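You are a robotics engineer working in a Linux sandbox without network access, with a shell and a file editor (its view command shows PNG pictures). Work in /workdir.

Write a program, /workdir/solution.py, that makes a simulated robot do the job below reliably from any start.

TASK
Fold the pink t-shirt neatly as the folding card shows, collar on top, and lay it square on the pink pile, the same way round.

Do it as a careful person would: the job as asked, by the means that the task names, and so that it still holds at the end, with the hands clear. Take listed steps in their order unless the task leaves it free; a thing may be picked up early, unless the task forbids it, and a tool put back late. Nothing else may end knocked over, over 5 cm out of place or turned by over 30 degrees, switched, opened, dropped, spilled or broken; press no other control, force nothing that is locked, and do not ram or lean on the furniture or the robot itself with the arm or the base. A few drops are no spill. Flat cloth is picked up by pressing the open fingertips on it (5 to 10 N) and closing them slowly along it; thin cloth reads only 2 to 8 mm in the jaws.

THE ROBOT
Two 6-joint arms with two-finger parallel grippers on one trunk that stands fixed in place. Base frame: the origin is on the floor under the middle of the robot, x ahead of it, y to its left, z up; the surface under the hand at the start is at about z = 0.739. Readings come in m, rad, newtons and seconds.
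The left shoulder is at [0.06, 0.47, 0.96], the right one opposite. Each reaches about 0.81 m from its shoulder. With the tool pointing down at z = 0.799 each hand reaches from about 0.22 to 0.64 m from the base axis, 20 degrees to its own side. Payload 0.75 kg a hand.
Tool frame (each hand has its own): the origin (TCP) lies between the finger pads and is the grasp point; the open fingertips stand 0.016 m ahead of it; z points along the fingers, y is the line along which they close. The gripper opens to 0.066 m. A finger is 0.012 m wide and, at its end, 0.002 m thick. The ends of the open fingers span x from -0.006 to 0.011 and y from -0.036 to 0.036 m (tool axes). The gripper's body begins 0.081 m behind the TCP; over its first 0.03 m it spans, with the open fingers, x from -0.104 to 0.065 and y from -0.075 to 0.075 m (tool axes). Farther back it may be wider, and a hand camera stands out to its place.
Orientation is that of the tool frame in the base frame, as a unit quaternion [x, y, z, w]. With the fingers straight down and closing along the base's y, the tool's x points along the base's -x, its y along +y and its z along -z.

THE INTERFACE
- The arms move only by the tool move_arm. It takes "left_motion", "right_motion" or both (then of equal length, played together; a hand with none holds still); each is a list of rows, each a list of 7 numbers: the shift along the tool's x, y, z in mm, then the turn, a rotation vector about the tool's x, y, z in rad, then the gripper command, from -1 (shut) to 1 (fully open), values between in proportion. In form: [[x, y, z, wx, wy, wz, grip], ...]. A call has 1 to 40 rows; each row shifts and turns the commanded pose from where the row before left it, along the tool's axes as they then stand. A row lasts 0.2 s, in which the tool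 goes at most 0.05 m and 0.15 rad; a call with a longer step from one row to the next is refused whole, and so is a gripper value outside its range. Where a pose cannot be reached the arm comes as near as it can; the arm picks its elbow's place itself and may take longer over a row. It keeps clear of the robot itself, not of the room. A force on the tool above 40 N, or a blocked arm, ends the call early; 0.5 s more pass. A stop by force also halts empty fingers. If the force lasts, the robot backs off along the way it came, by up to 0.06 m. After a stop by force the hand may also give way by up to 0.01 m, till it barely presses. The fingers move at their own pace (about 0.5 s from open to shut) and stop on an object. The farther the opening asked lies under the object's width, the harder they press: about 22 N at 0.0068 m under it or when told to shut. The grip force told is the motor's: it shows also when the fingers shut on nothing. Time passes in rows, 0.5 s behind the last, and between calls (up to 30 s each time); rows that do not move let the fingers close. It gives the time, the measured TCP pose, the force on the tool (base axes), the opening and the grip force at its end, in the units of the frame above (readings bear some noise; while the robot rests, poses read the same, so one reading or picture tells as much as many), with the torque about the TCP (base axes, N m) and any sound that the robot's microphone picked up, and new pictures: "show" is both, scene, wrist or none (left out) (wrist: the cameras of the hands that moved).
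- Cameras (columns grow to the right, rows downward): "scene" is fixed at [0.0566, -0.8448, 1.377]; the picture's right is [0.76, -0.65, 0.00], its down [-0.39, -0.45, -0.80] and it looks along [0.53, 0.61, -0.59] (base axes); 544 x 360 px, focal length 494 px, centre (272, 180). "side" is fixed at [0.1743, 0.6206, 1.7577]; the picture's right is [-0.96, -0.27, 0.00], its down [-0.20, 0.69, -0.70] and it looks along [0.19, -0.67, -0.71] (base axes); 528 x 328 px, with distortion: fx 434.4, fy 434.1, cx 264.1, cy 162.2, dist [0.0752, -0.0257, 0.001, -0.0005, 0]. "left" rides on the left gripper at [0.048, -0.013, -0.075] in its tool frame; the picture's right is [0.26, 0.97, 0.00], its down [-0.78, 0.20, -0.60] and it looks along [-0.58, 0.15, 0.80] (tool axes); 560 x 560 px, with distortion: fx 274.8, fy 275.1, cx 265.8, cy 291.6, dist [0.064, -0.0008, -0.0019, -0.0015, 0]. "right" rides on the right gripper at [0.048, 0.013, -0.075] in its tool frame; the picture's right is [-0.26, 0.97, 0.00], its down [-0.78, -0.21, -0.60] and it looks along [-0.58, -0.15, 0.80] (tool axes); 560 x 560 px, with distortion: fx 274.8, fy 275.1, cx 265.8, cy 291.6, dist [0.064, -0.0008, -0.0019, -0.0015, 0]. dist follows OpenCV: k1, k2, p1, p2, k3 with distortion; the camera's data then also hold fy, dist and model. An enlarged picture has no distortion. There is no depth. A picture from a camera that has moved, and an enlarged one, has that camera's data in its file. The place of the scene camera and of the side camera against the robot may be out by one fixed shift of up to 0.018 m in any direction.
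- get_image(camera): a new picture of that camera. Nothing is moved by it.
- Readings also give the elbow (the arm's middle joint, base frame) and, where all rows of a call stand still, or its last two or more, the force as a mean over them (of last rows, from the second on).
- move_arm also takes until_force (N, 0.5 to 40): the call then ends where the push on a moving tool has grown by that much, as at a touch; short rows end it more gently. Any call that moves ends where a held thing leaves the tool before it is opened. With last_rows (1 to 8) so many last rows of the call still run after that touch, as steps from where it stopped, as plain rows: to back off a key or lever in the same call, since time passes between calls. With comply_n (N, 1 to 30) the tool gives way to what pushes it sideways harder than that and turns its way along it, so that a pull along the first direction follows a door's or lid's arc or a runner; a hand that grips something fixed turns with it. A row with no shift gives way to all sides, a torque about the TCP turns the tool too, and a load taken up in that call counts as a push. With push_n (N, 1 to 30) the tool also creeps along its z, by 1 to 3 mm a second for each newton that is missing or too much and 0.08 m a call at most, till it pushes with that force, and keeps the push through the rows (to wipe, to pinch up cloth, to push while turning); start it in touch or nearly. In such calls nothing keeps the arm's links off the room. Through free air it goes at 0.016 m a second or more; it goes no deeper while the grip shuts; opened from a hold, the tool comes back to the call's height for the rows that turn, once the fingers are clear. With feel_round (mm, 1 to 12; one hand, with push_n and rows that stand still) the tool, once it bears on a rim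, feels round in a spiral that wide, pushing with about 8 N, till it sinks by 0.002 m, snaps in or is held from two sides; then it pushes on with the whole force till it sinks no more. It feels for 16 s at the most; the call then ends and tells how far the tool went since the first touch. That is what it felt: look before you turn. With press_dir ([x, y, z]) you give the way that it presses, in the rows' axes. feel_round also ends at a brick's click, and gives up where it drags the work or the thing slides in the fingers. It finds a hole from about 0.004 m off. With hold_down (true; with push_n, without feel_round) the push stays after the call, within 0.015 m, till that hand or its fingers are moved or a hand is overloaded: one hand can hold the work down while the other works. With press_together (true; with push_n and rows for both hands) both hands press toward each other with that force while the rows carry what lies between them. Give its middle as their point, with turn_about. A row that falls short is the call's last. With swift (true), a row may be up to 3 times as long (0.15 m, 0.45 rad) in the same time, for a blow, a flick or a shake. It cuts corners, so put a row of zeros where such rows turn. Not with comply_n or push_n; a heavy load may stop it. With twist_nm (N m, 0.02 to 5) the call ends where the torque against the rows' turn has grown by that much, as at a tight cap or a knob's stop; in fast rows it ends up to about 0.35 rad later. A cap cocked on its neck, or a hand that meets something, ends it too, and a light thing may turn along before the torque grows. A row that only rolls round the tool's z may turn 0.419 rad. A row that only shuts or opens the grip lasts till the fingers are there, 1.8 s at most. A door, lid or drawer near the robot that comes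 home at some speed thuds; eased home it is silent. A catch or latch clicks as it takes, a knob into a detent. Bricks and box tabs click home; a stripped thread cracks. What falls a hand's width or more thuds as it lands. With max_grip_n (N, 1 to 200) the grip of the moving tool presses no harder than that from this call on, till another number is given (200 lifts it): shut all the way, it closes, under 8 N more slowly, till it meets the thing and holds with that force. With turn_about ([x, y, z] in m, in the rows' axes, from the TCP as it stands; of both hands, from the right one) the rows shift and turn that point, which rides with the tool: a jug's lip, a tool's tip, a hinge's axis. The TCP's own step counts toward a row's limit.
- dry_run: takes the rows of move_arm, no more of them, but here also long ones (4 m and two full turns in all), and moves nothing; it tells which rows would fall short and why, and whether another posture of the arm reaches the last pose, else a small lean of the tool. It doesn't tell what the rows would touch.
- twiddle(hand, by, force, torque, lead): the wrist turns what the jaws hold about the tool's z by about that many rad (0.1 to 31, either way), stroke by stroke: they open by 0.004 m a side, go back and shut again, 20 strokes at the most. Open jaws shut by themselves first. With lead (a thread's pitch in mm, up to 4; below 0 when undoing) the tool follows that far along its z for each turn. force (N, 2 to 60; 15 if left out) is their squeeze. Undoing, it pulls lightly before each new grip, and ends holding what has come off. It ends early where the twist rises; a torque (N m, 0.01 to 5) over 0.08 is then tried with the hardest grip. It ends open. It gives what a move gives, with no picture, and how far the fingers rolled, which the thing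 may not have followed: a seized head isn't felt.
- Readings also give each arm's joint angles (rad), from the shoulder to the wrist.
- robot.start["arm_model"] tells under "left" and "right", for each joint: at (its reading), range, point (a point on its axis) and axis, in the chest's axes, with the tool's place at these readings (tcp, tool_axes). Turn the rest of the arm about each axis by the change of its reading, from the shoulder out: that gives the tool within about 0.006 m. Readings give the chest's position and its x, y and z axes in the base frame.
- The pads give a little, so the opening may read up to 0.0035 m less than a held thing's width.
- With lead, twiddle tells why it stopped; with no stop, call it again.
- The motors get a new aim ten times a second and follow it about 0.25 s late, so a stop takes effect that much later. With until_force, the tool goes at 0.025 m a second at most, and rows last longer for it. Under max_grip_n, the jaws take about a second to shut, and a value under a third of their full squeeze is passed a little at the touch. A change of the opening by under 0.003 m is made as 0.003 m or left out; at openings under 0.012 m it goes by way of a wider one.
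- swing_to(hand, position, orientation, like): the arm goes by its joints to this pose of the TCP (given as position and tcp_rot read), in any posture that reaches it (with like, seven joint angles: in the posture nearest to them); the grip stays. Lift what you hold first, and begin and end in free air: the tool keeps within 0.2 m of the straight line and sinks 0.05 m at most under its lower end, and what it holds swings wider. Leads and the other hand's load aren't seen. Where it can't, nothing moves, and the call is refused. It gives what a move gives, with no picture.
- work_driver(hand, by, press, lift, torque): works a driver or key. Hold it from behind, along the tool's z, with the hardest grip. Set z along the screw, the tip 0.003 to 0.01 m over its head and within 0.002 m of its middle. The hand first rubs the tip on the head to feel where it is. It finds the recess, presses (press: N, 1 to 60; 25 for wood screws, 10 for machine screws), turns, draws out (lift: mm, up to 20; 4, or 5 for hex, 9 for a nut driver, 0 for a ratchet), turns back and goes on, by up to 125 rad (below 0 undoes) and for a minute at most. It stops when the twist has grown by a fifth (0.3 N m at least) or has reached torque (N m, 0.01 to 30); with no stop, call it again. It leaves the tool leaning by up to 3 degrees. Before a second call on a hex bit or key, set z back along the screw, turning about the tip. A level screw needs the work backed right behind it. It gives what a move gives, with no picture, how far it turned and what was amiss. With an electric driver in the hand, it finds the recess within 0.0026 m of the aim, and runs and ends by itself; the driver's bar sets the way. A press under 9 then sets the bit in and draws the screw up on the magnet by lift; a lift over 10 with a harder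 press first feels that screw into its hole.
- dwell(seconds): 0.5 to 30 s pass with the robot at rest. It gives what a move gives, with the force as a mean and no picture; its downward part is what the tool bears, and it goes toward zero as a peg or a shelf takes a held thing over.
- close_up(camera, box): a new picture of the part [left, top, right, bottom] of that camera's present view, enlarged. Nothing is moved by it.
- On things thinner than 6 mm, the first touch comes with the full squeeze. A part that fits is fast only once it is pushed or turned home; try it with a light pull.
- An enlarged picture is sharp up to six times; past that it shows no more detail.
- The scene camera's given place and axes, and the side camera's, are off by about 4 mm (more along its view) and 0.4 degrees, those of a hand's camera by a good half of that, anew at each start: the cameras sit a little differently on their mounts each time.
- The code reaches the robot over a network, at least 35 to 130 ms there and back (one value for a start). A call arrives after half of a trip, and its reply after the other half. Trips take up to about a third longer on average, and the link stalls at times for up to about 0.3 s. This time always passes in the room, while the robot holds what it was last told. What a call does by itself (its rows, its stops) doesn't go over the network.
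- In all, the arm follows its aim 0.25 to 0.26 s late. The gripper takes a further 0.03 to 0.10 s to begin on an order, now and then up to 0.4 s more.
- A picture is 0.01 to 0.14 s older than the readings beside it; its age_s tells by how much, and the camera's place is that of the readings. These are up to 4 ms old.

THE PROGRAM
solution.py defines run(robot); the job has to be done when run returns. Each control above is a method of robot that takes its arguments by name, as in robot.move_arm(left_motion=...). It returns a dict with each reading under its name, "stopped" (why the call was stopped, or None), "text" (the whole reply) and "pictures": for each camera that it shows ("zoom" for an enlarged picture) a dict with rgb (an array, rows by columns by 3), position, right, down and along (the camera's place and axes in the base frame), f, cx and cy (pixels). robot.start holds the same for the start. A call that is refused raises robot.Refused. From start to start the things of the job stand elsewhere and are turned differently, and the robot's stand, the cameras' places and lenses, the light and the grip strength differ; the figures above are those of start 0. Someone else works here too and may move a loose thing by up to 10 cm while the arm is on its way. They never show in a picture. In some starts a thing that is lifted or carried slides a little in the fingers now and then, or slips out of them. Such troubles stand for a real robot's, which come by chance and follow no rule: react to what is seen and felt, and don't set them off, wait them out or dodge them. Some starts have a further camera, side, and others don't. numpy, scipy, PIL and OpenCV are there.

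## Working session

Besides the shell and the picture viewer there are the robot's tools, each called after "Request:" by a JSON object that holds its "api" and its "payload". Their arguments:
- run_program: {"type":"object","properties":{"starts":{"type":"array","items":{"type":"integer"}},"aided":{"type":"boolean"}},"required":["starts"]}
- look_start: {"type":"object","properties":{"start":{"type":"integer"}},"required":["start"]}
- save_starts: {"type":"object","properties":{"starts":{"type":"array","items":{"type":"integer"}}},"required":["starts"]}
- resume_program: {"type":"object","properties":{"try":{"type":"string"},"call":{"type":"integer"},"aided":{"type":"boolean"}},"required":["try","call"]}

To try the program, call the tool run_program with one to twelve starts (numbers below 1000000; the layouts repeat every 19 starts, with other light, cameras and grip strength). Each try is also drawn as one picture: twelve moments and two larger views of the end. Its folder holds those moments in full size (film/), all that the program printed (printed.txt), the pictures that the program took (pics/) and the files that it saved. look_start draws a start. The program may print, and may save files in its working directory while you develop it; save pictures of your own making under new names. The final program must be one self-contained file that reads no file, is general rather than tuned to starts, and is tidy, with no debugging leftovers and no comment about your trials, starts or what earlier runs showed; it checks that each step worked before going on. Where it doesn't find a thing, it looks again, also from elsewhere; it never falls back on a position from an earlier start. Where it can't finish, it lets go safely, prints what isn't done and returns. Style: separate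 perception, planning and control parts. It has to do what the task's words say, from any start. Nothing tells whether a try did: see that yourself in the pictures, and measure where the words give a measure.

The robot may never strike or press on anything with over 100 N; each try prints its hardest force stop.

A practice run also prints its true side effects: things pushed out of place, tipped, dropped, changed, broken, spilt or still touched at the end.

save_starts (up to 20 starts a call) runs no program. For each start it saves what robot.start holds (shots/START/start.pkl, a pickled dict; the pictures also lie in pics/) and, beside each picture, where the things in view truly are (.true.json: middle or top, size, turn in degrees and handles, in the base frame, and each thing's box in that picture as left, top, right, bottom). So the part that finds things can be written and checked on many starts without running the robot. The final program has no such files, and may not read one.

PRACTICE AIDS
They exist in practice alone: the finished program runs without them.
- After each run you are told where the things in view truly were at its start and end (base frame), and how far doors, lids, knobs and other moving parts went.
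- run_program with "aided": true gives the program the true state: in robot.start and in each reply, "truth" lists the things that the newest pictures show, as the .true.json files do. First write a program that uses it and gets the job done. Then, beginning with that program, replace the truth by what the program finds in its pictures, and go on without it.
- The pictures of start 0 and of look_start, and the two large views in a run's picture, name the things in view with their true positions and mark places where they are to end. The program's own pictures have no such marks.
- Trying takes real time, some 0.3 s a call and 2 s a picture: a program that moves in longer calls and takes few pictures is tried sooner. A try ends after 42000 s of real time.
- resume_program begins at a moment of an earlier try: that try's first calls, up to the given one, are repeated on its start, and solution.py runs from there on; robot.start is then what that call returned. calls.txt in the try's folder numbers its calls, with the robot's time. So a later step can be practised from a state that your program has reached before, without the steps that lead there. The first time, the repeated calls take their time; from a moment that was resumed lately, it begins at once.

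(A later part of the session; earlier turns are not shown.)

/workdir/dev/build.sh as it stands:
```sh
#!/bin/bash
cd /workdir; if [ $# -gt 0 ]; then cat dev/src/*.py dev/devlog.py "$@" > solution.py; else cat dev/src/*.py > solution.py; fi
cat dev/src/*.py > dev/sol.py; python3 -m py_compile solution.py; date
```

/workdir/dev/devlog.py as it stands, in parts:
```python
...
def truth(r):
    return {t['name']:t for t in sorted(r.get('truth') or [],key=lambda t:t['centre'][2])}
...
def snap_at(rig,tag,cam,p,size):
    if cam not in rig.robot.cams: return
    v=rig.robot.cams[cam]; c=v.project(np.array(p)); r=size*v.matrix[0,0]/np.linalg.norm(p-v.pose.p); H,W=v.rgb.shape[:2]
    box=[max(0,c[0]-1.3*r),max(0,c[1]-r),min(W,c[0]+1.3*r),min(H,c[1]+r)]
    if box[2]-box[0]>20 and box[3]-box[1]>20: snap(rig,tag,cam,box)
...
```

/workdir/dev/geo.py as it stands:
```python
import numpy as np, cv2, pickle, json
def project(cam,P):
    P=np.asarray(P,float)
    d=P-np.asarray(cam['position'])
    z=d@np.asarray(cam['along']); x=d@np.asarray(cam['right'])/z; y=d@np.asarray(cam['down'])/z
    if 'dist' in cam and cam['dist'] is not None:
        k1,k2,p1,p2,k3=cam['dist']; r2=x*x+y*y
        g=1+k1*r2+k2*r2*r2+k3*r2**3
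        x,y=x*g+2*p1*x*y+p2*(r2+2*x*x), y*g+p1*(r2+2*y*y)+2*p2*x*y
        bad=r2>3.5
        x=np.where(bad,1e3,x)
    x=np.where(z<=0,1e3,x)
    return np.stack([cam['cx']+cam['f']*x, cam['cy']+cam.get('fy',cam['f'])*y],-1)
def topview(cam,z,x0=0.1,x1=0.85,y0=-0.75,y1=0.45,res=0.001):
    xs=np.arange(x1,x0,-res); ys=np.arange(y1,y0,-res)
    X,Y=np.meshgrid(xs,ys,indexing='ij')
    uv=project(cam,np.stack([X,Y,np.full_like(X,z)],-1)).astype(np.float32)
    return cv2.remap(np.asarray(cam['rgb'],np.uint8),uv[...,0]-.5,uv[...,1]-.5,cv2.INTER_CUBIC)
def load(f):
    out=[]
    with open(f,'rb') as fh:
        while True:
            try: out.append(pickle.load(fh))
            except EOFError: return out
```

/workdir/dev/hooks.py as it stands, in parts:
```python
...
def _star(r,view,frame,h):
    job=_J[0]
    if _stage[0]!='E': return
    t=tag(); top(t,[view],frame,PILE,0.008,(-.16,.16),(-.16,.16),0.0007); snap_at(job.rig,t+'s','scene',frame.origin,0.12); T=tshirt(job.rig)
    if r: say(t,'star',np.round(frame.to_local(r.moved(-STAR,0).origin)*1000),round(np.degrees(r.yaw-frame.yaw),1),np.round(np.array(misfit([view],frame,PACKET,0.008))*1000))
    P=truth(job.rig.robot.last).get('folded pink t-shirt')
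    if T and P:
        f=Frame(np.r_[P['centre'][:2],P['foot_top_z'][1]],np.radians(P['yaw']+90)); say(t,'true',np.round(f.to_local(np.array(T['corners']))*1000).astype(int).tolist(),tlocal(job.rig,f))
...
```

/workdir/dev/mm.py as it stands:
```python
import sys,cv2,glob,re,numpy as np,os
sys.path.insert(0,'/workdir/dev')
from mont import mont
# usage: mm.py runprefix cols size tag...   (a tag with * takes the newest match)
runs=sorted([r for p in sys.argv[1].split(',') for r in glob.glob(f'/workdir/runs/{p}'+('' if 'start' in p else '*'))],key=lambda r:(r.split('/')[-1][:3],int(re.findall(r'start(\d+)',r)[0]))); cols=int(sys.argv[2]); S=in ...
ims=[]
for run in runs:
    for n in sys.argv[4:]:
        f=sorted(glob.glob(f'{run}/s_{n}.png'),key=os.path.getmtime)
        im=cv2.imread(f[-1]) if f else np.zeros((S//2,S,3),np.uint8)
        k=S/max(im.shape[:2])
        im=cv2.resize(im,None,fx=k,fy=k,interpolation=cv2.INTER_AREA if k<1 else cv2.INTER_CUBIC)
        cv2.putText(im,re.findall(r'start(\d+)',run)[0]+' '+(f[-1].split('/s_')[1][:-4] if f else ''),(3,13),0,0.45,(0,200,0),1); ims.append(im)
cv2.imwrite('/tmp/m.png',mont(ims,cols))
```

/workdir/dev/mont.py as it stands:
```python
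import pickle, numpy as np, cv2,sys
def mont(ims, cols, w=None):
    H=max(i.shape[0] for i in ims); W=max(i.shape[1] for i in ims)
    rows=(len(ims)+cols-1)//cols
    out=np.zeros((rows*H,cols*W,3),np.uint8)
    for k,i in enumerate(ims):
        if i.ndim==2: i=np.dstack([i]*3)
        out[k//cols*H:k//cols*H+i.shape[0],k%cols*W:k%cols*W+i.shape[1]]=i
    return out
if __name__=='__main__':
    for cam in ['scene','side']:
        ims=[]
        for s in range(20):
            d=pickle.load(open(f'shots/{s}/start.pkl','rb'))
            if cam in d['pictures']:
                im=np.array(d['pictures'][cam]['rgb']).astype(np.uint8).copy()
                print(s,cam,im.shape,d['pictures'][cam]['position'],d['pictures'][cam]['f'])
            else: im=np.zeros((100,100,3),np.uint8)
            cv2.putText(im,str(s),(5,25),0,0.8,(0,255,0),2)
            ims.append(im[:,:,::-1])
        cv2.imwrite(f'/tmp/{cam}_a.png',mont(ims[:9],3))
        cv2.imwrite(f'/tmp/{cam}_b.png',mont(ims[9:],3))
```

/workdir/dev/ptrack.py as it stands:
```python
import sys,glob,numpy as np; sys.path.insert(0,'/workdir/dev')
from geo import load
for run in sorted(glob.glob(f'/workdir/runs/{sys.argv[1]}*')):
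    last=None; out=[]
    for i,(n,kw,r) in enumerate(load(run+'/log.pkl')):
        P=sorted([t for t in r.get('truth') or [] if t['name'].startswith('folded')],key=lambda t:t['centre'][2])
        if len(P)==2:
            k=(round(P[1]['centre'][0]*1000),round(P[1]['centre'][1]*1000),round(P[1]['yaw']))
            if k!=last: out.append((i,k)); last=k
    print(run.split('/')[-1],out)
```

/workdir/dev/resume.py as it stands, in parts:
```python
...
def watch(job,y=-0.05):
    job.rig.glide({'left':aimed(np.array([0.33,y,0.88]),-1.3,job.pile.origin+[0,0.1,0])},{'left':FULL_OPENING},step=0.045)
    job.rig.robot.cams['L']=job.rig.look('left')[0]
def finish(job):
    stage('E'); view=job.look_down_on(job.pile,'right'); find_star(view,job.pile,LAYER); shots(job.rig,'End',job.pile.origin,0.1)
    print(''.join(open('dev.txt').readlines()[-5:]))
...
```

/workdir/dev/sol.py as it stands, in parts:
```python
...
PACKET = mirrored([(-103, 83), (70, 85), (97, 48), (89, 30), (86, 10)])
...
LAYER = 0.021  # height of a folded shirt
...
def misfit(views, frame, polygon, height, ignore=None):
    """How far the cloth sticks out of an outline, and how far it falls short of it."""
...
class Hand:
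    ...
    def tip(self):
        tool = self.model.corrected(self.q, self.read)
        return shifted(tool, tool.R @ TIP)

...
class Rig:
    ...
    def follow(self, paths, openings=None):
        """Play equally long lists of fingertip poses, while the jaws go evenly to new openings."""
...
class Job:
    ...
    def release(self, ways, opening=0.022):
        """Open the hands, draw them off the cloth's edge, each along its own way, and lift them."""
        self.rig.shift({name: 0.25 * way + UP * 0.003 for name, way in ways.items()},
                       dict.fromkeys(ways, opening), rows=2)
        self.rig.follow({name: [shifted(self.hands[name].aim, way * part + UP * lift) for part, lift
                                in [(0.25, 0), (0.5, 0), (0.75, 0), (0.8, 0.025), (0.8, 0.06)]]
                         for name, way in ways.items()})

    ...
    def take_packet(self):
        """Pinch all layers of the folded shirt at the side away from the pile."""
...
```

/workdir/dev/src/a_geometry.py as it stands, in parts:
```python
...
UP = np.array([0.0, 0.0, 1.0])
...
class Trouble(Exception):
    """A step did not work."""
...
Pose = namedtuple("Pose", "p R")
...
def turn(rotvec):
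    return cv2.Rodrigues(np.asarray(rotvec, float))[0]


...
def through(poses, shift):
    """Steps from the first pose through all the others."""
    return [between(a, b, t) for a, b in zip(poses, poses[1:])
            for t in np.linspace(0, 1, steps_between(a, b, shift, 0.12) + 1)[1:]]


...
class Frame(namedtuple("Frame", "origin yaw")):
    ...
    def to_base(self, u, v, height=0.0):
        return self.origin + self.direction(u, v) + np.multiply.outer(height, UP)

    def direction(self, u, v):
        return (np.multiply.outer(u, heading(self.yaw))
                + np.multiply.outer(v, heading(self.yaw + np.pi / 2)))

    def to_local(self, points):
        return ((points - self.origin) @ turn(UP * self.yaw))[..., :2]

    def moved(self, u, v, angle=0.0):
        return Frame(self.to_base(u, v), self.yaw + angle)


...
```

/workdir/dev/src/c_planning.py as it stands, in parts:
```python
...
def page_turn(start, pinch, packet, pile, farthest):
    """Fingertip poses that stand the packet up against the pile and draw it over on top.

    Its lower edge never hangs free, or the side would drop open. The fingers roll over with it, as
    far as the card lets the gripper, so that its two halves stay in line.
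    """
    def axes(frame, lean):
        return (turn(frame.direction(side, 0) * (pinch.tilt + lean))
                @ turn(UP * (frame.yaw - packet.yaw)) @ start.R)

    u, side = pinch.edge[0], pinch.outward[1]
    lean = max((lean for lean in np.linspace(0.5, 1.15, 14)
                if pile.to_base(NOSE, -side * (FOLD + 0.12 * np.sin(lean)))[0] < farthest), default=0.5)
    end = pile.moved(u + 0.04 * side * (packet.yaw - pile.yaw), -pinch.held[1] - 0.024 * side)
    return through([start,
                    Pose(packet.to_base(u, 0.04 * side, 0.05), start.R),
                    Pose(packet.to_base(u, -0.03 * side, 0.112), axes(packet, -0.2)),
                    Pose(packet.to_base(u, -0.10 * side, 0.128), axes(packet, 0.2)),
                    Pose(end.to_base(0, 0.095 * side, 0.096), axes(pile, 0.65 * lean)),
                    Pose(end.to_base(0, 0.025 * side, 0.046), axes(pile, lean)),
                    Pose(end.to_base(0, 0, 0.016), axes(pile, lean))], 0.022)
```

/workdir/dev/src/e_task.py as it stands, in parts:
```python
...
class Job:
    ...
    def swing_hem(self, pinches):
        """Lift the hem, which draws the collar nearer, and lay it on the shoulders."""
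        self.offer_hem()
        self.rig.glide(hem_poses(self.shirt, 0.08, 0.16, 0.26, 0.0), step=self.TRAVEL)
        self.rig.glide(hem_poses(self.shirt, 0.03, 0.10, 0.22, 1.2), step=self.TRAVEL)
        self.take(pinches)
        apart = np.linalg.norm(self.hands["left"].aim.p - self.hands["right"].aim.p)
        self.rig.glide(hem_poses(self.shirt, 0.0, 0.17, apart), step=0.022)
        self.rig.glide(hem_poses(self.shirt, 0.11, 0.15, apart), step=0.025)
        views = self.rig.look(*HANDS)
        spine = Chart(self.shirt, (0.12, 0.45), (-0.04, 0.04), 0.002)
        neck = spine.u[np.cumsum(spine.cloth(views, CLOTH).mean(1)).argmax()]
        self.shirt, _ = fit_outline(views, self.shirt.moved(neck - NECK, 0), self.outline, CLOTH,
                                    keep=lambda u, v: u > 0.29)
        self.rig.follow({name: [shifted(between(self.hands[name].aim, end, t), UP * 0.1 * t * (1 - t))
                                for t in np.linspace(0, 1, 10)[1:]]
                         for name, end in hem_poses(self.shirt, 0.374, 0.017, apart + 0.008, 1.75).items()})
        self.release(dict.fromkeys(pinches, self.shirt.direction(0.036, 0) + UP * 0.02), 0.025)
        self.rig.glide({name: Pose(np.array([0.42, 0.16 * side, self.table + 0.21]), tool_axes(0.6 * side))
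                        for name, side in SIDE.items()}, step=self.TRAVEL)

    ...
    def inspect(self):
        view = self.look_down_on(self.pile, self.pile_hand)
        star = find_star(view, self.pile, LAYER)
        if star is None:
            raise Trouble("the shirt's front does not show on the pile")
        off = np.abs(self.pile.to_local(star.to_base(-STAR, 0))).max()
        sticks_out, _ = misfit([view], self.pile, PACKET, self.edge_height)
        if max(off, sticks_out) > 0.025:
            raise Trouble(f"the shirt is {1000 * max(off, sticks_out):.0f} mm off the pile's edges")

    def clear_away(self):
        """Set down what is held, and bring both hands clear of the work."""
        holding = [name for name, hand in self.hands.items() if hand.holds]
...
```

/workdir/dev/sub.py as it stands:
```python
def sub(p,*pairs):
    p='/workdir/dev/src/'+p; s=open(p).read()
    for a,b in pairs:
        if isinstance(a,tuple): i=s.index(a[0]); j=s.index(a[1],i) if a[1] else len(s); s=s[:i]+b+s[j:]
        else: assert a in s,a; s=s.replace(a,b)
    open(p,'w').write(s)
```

View /tmp/m.png

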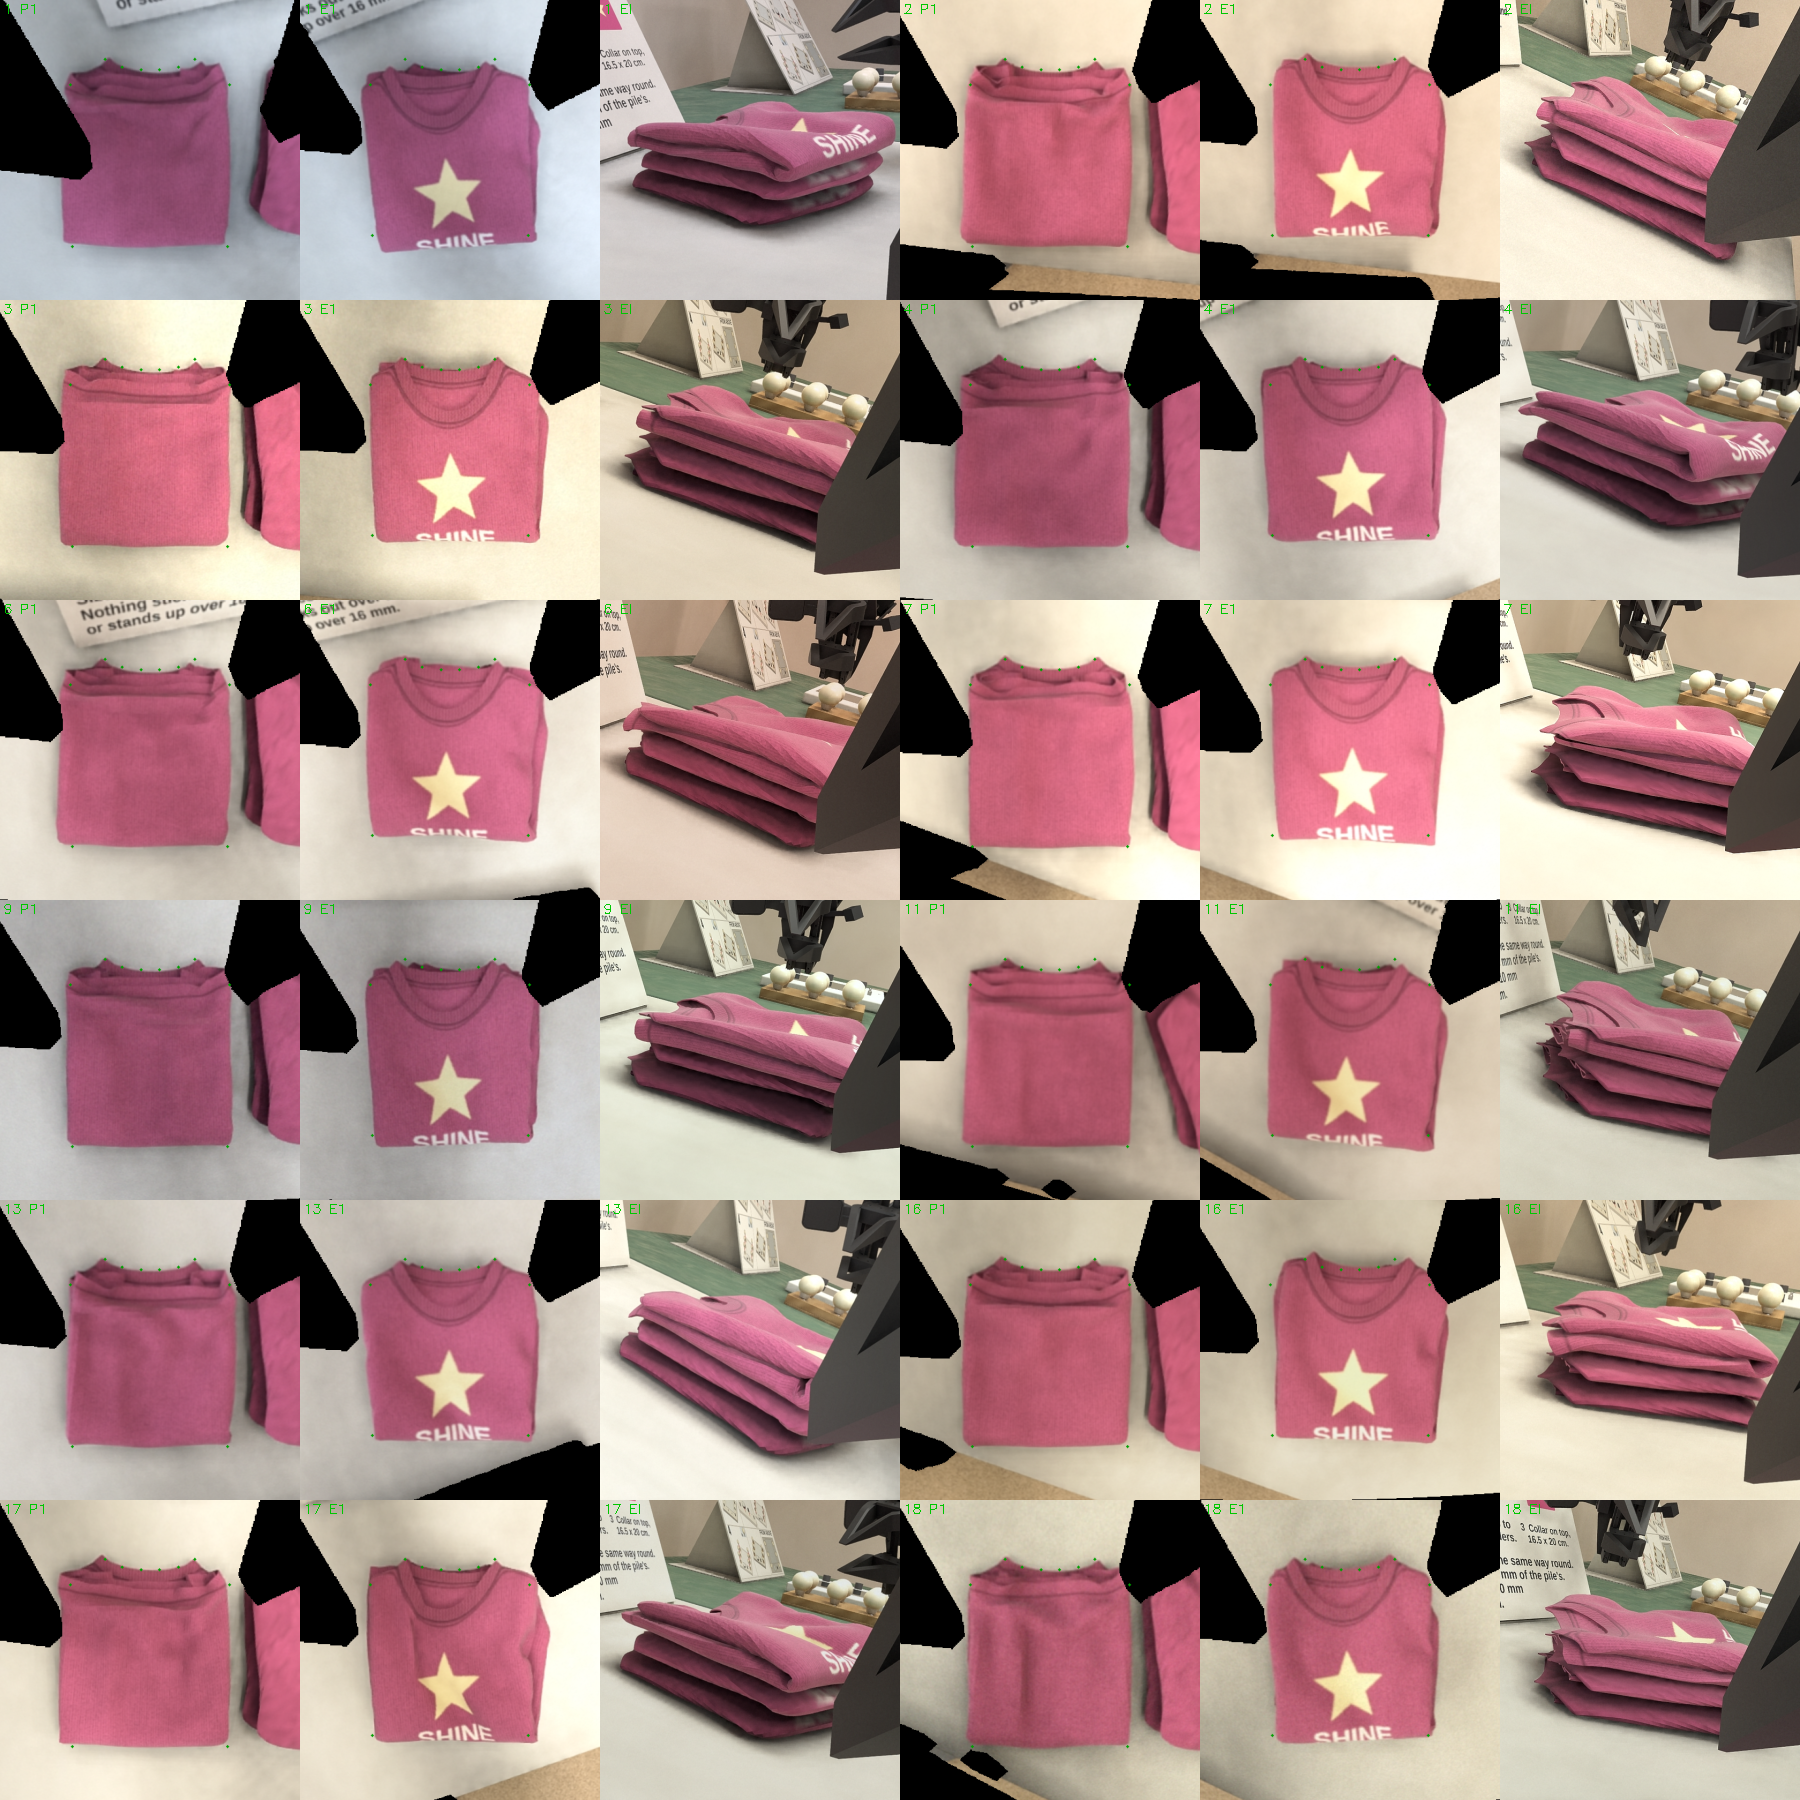

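```bash
cd /workdir && python3 dev/ptrack.py 021; python3 dev/ptrack.py 020; for f in $(ls -v runs/021_*/dev.txt); do echo $(echo $f | grep -o 'start[0-9]*') $(grep -B2 '^release' $f | tail -3 | head -1 | cut -d'|' -f2) $(grep 'E1 true' $f | cut -d'(' -f1); done; python3 dev/mm.py 021_start9,020_start2,020_start5,021_start2 4 450 Prel
```

```text
021_start1 [(0, (500, -379, -109)), (140, (499, -382, -109))]
021_start11 [(0, (374, -339, -59))]
021_start13 [(0, (340, -482, -109))]
021_start16 [(0, (453, -518, -65))]
021_start17 [(0, (413, -388, -109))]
021_start18 [(0, (416, -388, -61))]
021_start2 [(0, (327, -517, -87))]
021_start3 [(0, (379, -537, -83))]
021_start4 [(0, (405, -519, -111)), (134, (406, -520, -111))]
021_start6 [(0, (380, -455, -99))]
021_start7 [(0, (403, -452, -68))]
021_start9 [(0, (409, -400, -87)), (130, (411, -414, -87)), (132, (411, -415, -87))]
020_start0 [(0, (414, -420, -107))]
020_start1 [(0, (500, -379, -109))]
020_start10 [(0, (379, -407, -87)), (137, (379, -408, -87))]
020_start11 [(0, (374, -339, -59))]
020_start12 [(0, (405, -286, -89))]
020_start14 [(0, (388, -437, -74)), (138, (388, -438, -74))]
020_start15 [(0, (409, -549, -123))]
020_start2 [(0, (327, -517, -87)), (146, (328, -527, -86)), (148, (328, -528, -86))]
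020_start5 [(0, (406, -392, -115)), (136, (403, -403, -114))]
020_start6 [(0, (380, -455, -99))]
020_start8 [(0, (409, -335, -98)), (129, (409, -336, -98))]
020_start9 [(0, (409, -400, -87))]
start1 r [ 491 -450 798] e[ 0.4 6.6 -3.7] F[-3 2 4] o5.0 E1 true [[-93, -87], [68, -79], [80, 90], [-107, 74]]
start2 r [ 343 -595 802] e[ 3.1 5.9 -4. ] F[-3 4 2] o5.1 E1 true [[-89, 79], [-86, -79], [75, -88], [97, 75]]
start3 r [ 404 -615 788] e[ 1.4 6.2 -3.7] F[-5 5 4] o6.1 E1 true [[-88, 80], [-93, -86], [69, -91], [96, 73]]
start4 r [ 392 -591 796] e[ 3.5 7.7 -4.8] F[-3 5 3] o6.2 E1 true [[-90, -89], [78, -83], [86, 93], [-95, 82]]
start6 r [ 375 -535 800] e[ 1. 9.1 -3.3] F[-2 4 4] o5.0 E1 true [[-88, -87], [77, -101], [97, 74], [-90, 80]]
start7 r [ 439 -528 796] e[-0.2 6.1 -4.3] F[-6 4 2] o5.6 E1 true [[-89, 75], [-95, -83], [77, -88], [81, 81]]
start9 r [ 422 -474 792] e[-0.6 6.9 -2. ] F[-4 4 2] o6.2 E1 true [[-102, 91], [-96, -68], [71, -66], [83, 97]]
start11 r [ 409 -410 800] e[-2.2 8.5 -1.5] F[-6 2 3] o6.8 E1 true [[-86, 86], [-98, -84], [59, -92], [98, 70]]
start13 r [ 313 -559 800] e[1.3 6.6 1.3] F[-1 4 3] o5.7 E1 true [[-93, -83], [76, -86], [82, 83], [-90, 77]]
start16 r [ 494 -589 792] e[-1.2 4.9 -5.6] F[ 4 -2 1] o5.0 E1 true [[-87, 77], [-94, -83], [73, -96], [96, 71]]
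start17 r [ 392 -465 791] e[ 2.3 6.9 -1.7] F[-2 2 4] o6.3 E1 true [[-94, -90], [68, -92], [92, 81], [-89, 80]]
start18 r [ 462 -455 800] e[ 0.5 7.9 -2.5] F[-8 3 3] o6.5 E1 true [[-94, 76], [-87, -85], [79, -79], [88, 79]]
```

View /tmp/m.png

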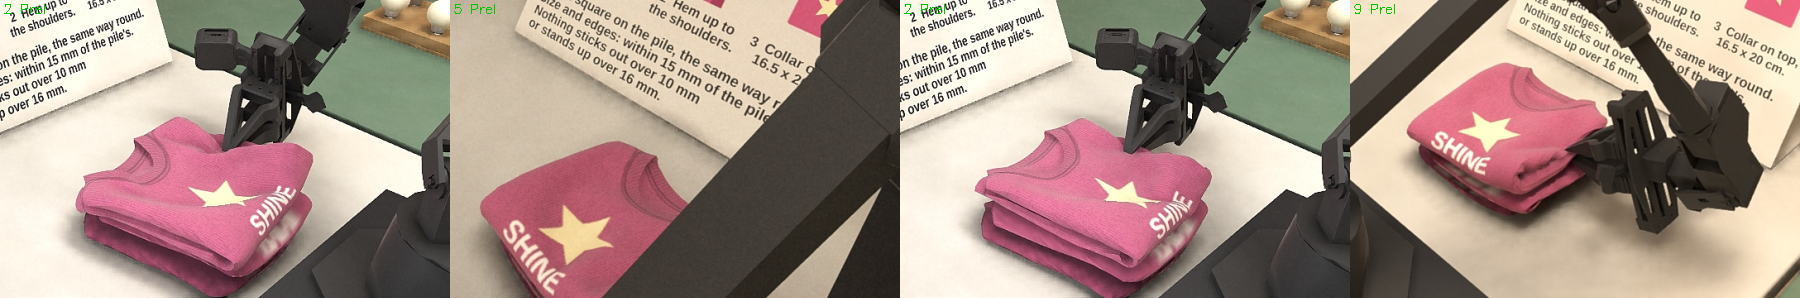

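```bash
cd /workdir && cat > dev/e10.py <<'EOF'
def page(job,tail=((0.095,0.096,0.65),(0.025,0.046,1),(0,0.016,1)),over=0.024,y=0.0,chunk=2,top=0.128):
    rig,pile,pk=job.rig,job.pile,job.shirt; H=job.hands['right']; watch(job,y)
    pinch=job.take_packet(); start=H.aim; packet=pk; side=1; u=pinch.edge[0]; lean=1.15
    def axes(frame, lean):
        return (turn(frame.direction(side, 0) * (pinch.tilt + lean)) @ turn(UP * (frame.yaw - packet.yaw)) @ start.R)
    end = pile.moved(u + 0.04 * side * (packet.yaw - pile.yaw), -pinch.held[1] - over * side)
    head=[start,Pose(packet.to_base(u, 0.04 * side, 0.05), start.R),Pose(packet.to_base(u, -0.03 * side, 0.112), axes(packet, -0.2)),Pose(packet.to_base(u, -0.10 * side, top), axes(packet, 0.2))]
    rig.follow({'right':through(head,0.022)})
    path=through(head[-1:]+[Pose(end.to_base(0,v,h),axes(pile,k*lean)) for v,h,k in tail],0.022)
    def rep(i):
        snap_at(rig,f'K{i:02d}','scene',pile.to_base(0,0.02,0.03),0.12)
        T=truth(rig.robot.last); P=T.get('folded pink t-shirt'); S=T.get('pink t-shirt')
        print(i,'hand',np.round(np.r_[pile.to_local(H.tip.p)[1],H.tip.p[2]-pile.origin[2]]*1000),'pile',P and (np.round(pile.to_local(np.array(P['centre']))*1000),P['tilt']),'shirt',S and np.round(np.c_[pile.to_local(np.array(S['corners']))[:,1],np.array(S['corners'])[:,2]-pile.origin[2]]*1000).astype(int).tolist())
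    rep(0)
    for i in range(0,len(path),chunk):
        rig.follow({'right':path[i:i+chunk]}); rep(i+chunk)
    job.release({'right':pile.direction(0,-0.05)+UP*0.016},0.03)
    finish(job); rep(99)
EOF
echo "22 page(R('021',123))" >> dev/queue.txt; dev/build.sh dev/hooks.py dev/e10.py dev/resume.py
```

```text
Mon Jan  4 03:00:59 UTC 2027
```

Request:
{"api": "resume_program", "payload": {"try": "021_start9", "call": 123, "aided": true}}

```text
start 9: the program ran to its end; ended at 212 s after 29 calls; force stops 0; side effects: none; picture: runs/022_start9/film.png
truly, at the start (base frame, m): pink t-shirt middle [0.426, -0.003, 0.738], its own corners (two of the hem, then the upper outer ends) [[0.238, -0.174, 0.738], [0.206, 0.125, 0.739], [0.502, 0.237, 0.739], [0.551, -0.221, 0.739]], the middle of its top edge [0.605, 0.016, 0.738], 100% lying open; folded pink t-shirt middle [0.409, -0.4, 0.767], turned -87.0 degrees; folded pink t-shirt middle [0.414, -0.395, 0.746], turned -89.0 degrees; folding card middle [0.701, -0.404, 0.869], turned -87.0 degrees
truly, at the end (base frame, m): pink t-shirt middle [0.397, -0.41, 0.789], its own corners (two of the hem, then the upper outer ends) [[0.498, -0.365, 0.785], [0.491, -0.457, 0.785], [0.42, -0.364, 0.787], [0.406, -0.454, 0.79]], the middle of its top edge [0.491, -0.403, 0.784], 28% lying open; folded pink t-shirt middle [0.409, -0.4, 0.767], turned -87.0 degrees; folded pink t-shirt middle [0.414, -0.395, 0.746], turned -89.0 degrees; folding card middle [0.701, -0.404, 0.869], turned -87.0 degrees
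page(R('021',123))
0 hand [97. 85.] pile (array([-3., -3.]), 0) shirt [[95, -33], [72, 61], [128, -36], [146, 10]]
2 hand [63. 90.] pile (array([-3., -3.]), 0) shirt [[96, -35], [36, 100], [117, -22], [131, 10]]
4 hand [29. 93.] pile (array([-3., -3.]), 0) shirt [[43, 107], [-7, 93], [102, -10], [113, -24]]
6 hand [-5. 82.] pile (array([-3., -3.]), 0) shirt [[-2, 95], [-45, 70], [104, -15], [106, -22]]
8 hand [-40.  56.] pile (array([-3., -3.]), 0) shirt [[97, 3], [-53, 47], [-75, 35], [90, 9]]
10 hand [-70.  28.] pile (array([-3., -3.]), 0) shirt [[-79, 25], [-97, 7], [72, 2], [81, 11]]
12 hand [-82.  13.] pile (array([-3., -3.]), 0) shirt [[-86, 24], [-102, 1], [64, 2], [74, 11]]
[26] clos 0s t=None scene
E1 star [-7.  0.] 2.4 [21. 16.]
E1 true [[-97, -84], [73, -99], [93, 67], [-94, 76]] ([[91, 30], [79, -61], [13, 35], [-6, -54], [82, -7]], 38)
[27] clos 0s t=None scene
[28] clos 1s t=None left

99 hand [  0. 234.] pile (array([-3., -3.]), 0) shirt [[-87, 20], [-102, 0], [64, 2], [74, 11]]
```

```bash
cd /workdir && python3 dev/mm.py 022 4 450 K00 K02 K04 K06 K08 K10 K12 End; echo "23 page(R('021',123),chunk=30)
24 page(R('021',123),chunk=30,tail=((0.10,0.110,0.6),(0.04,0.074,0.9),(0,0.016,1)),over=0.022)" >> dev/queue.txt; sed -i "s/    rig.follow({'right':through(head,0.022)})/    if chunk<30: rig.follow({'right':through(head,0.022)}); head=head[-1:]/; s/path=through(head\[-1:\]+/path=through(head+/" dev/e10.py; dev/build.sh dev/hooks.py dev/e10.py dev/resume.py
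```

```text
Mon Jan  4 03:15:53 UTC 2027
```

View /tmp/m.png

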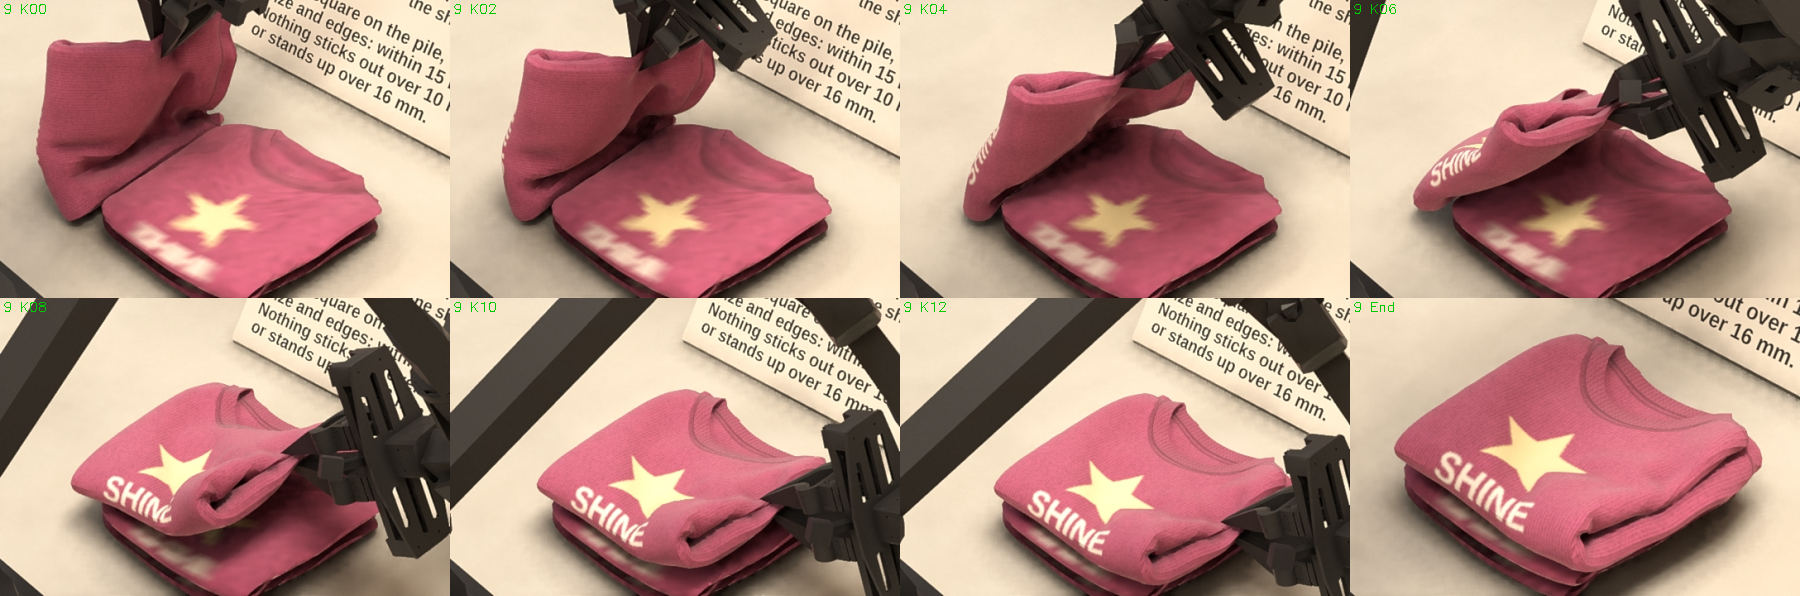

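Request:
{"api": "resume_program", "payload": {"try": "021_start9", "call": 123, "aided": true}}

```text
start 9: the program ran to its end; ended at 207 s after 18 calls; force stops 0; side effects: none; picture: runs/023_start9/film.png
truly, at the start (base frame, m): pink t-shirt middle [0.426, -0.003, 0.738], its own corners (two of the hem, then the upper outer ends) [[0.238, -0.174, 0.738], [0.206, 0.125, 0.739], [0.502, 0.237, 0.739], [0.551, -0.221, 0.739]], the middle of its top edge [0.605, 0.016, 0.738], 100% lying open; folded pink t-shirt middle [0.409, -0.4, 0.767], turned -87.0 degrees; folded pink t-shirt middle [0.414, -0.395, 0.746], turned -89.0 degrees; folding card middle [0.701, -0.404, 0.869], turned -87.0 degrees
truly, at the end (base frame, m): pink t-shirt middle [0.398, -0.407, 0.789], its own corners (two of the hem, then the upper outer ends) [[0.498, -0.36, 0.786], [0.492, -0.451, 0.789], [0.421, -0.36, 0.787], [0.407, -0.448, 0.791]], the middle of its top edge [0.492, -0.399, 0.784], 27% lying open; folded pink t-shirt middle [0.409, -0.4, 0.767], turned -87.0 degrees; folded pink t-shirt middle [0.414, -0.395, 0.746], turned -89.0 degrees; folding card middle [0.701, -0.404, 0.869], turned -87.0 degrees
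page(R('021',123),chunk=30)
0 hand [264. -33.] pile (array([-3., -3.]), 0) shirt [[281, -20], [120, -29], [121, -21], [283, -19]]
30 hand [-78.  14.] pile (array([-3., -3.]), 0) shirt [[-82, 26], [-101, 6], [68, 1], [76, 12]]
[15] clos 0s t=None scene
E1 star [-6.  4.] 2.5 [19. 18.]
E1 true [[-95, -80], [73, -99], [93, 71], [-94, 78]] ([[91, 35], [80, -55], [14, 39], [-5, -48], [83, -3]], 41)
[16] clos 0s t=None scene
[17] clos 1s t=None left

99 hand [  0. 235.] pile (array([-3., -3.]), 0) shirt [[-83, 22], [-102, 4], [68, 1], [76, 12]]
```

Request:
{"api": "resume_program", "payload": {"try": "021_start9", "call": 123, "aided": true}}

```text
start 9: the program ran to its end; ended at 208 s after 19 calls; force stops 0; side effects: none; picture: runs/024_start9/film.png
truly, at the start (base frame, m): pink t-shirt middle [0.426, -0.003, 0.738], its own corners (two of the hem, then the upper outer ends) [[0.238, -0.174, 0.738], [0.206, 0.125, 0.739], [0.502, 0.237, 0.739], [0.551, -0.221, 0.739]], the middle of its top edge [0.605, 0.016, 0.738], 100% lying open; folded pink t-shirt middle [0.409, -0.4, 0.767], turned -87.0 degrees; folded pink t-shirt middle [0.414, -0.395, 0.746], turned -89.0 degrees; folding card middle [0.701, -0.404, 0.869], turned -87.0 degrees
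truly, at the end (base frame, m): pink t-shirt middle [0.401, -0.404, 0.789], its own corners (two of the hem, then the upper outer ends) [[0.504, -0.353, 0.786], [0.498, -0.454, 0.784], [0.423, -0.358, 0.787], [0.411, -0.447, 0.795]], the middle of its top edge [0.496, -0.394, 0.785], 28% lying open; folded pink t-shirt middle [0.409, -0.4, 0.767], turned -87.0 degrees; folded pink t-shirt middle [0.414, -0.395, 0.746], turned -89.0 degrees; folding card middle [0.701, -0.404, 0.869], turned -87.0 degrees
page(R('021',123),chunk=30,tail=((0.10,0.110,0.6),(0.04,0.074,0.9),(0,0.016,1)),over=0.022)
0 hand [266. -32.] pile (array([-3., -3.]), 0) shirt [[280, -20], [119, -29], [120, -22], [282, -16]]
30 hand [-78.  16.] pile (array([-3., -3.]), 0) shirt [[-79, 28], [-96, 3], [74, -8], [79, 12]]
[16] clos 0s t=None scene
E1 star [-2.  6.] 2.5 [15. 22.]
E1 true [[-92, -78], [76, -94], [93, 77], [-90, 82]] ([[97, 42], [86, -59], [16, 41], [0, -47], [87, 1]], 38)
[17] clos 0s t=None scene
[18] clos 1s t=None left

99 hand [ -1. 234.] pile (array([-3., -3.]), 0) shirt [[-81, 21], [-97, 3], [74, -8], [79, 11]]
```

```bash
cd /workdir && python3 - <<'EOF'
import sys; sys.path.insert(0,'dev')
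from sub import sub
sub('c_planning.py',
 ("-pinch.held[1] - 0.024 * side","-pinch.held[1] - 0.022 * side"),
 ("0.095 * side, 0.096), axes(pile, 0.65 * lean)","0.10 * side, 0.110), axes(pile, 0.6 * lean)"),
 ("0.025 * side, 0.046), axes(pile, lean)","0.04 * side, 0.074), axes(pile, 0.9 * lean)"))
sub('e_task.py',("0.374, 0.017","0.372, 0.017"),
 ("sticks_out, _ = misfit([view], self.pile, PACKET, self.edge_height)","sticks_out, _ = misfit([view], self.pile, PACKET, 0.75 * LAYER)"),
 ('''mm off the pile's edges")
''','''mm off the pile's edges")
        if abs(star.yaw - self.pile.yaw) > np.radians(12):
            raise Trouble("the shirt lies askew on the pile")
'''))
EOF
dev/build.sh dev/hooks.py; for s in 1 6; do python3 dev/fake.py $s | grep -v "^call [67] "; done; python3 -c "print([(s,s%19) for s in range(1000,1020)])"
```

```text
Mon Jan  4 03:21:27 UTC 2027
Done: the shirt is folded and lies square on the pile.
clock 186.6 moves 89
Done: the shirt is folded and lies square on the pile.
clock 187.8 moves 93
[(1000, 12), (1001, 13), (1002, 14), (1003, 15), (1004, 16), (1005, 17), (1006, 18), (1007, 0), (1008, 1), (1009, 2), (1010, 3), (1011, 4), (1012, 5), (1013, 6), (1014, 7), (1015, 8), (1016, 9), (1017, 10), (1018, 11), (1019, 12)]
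```

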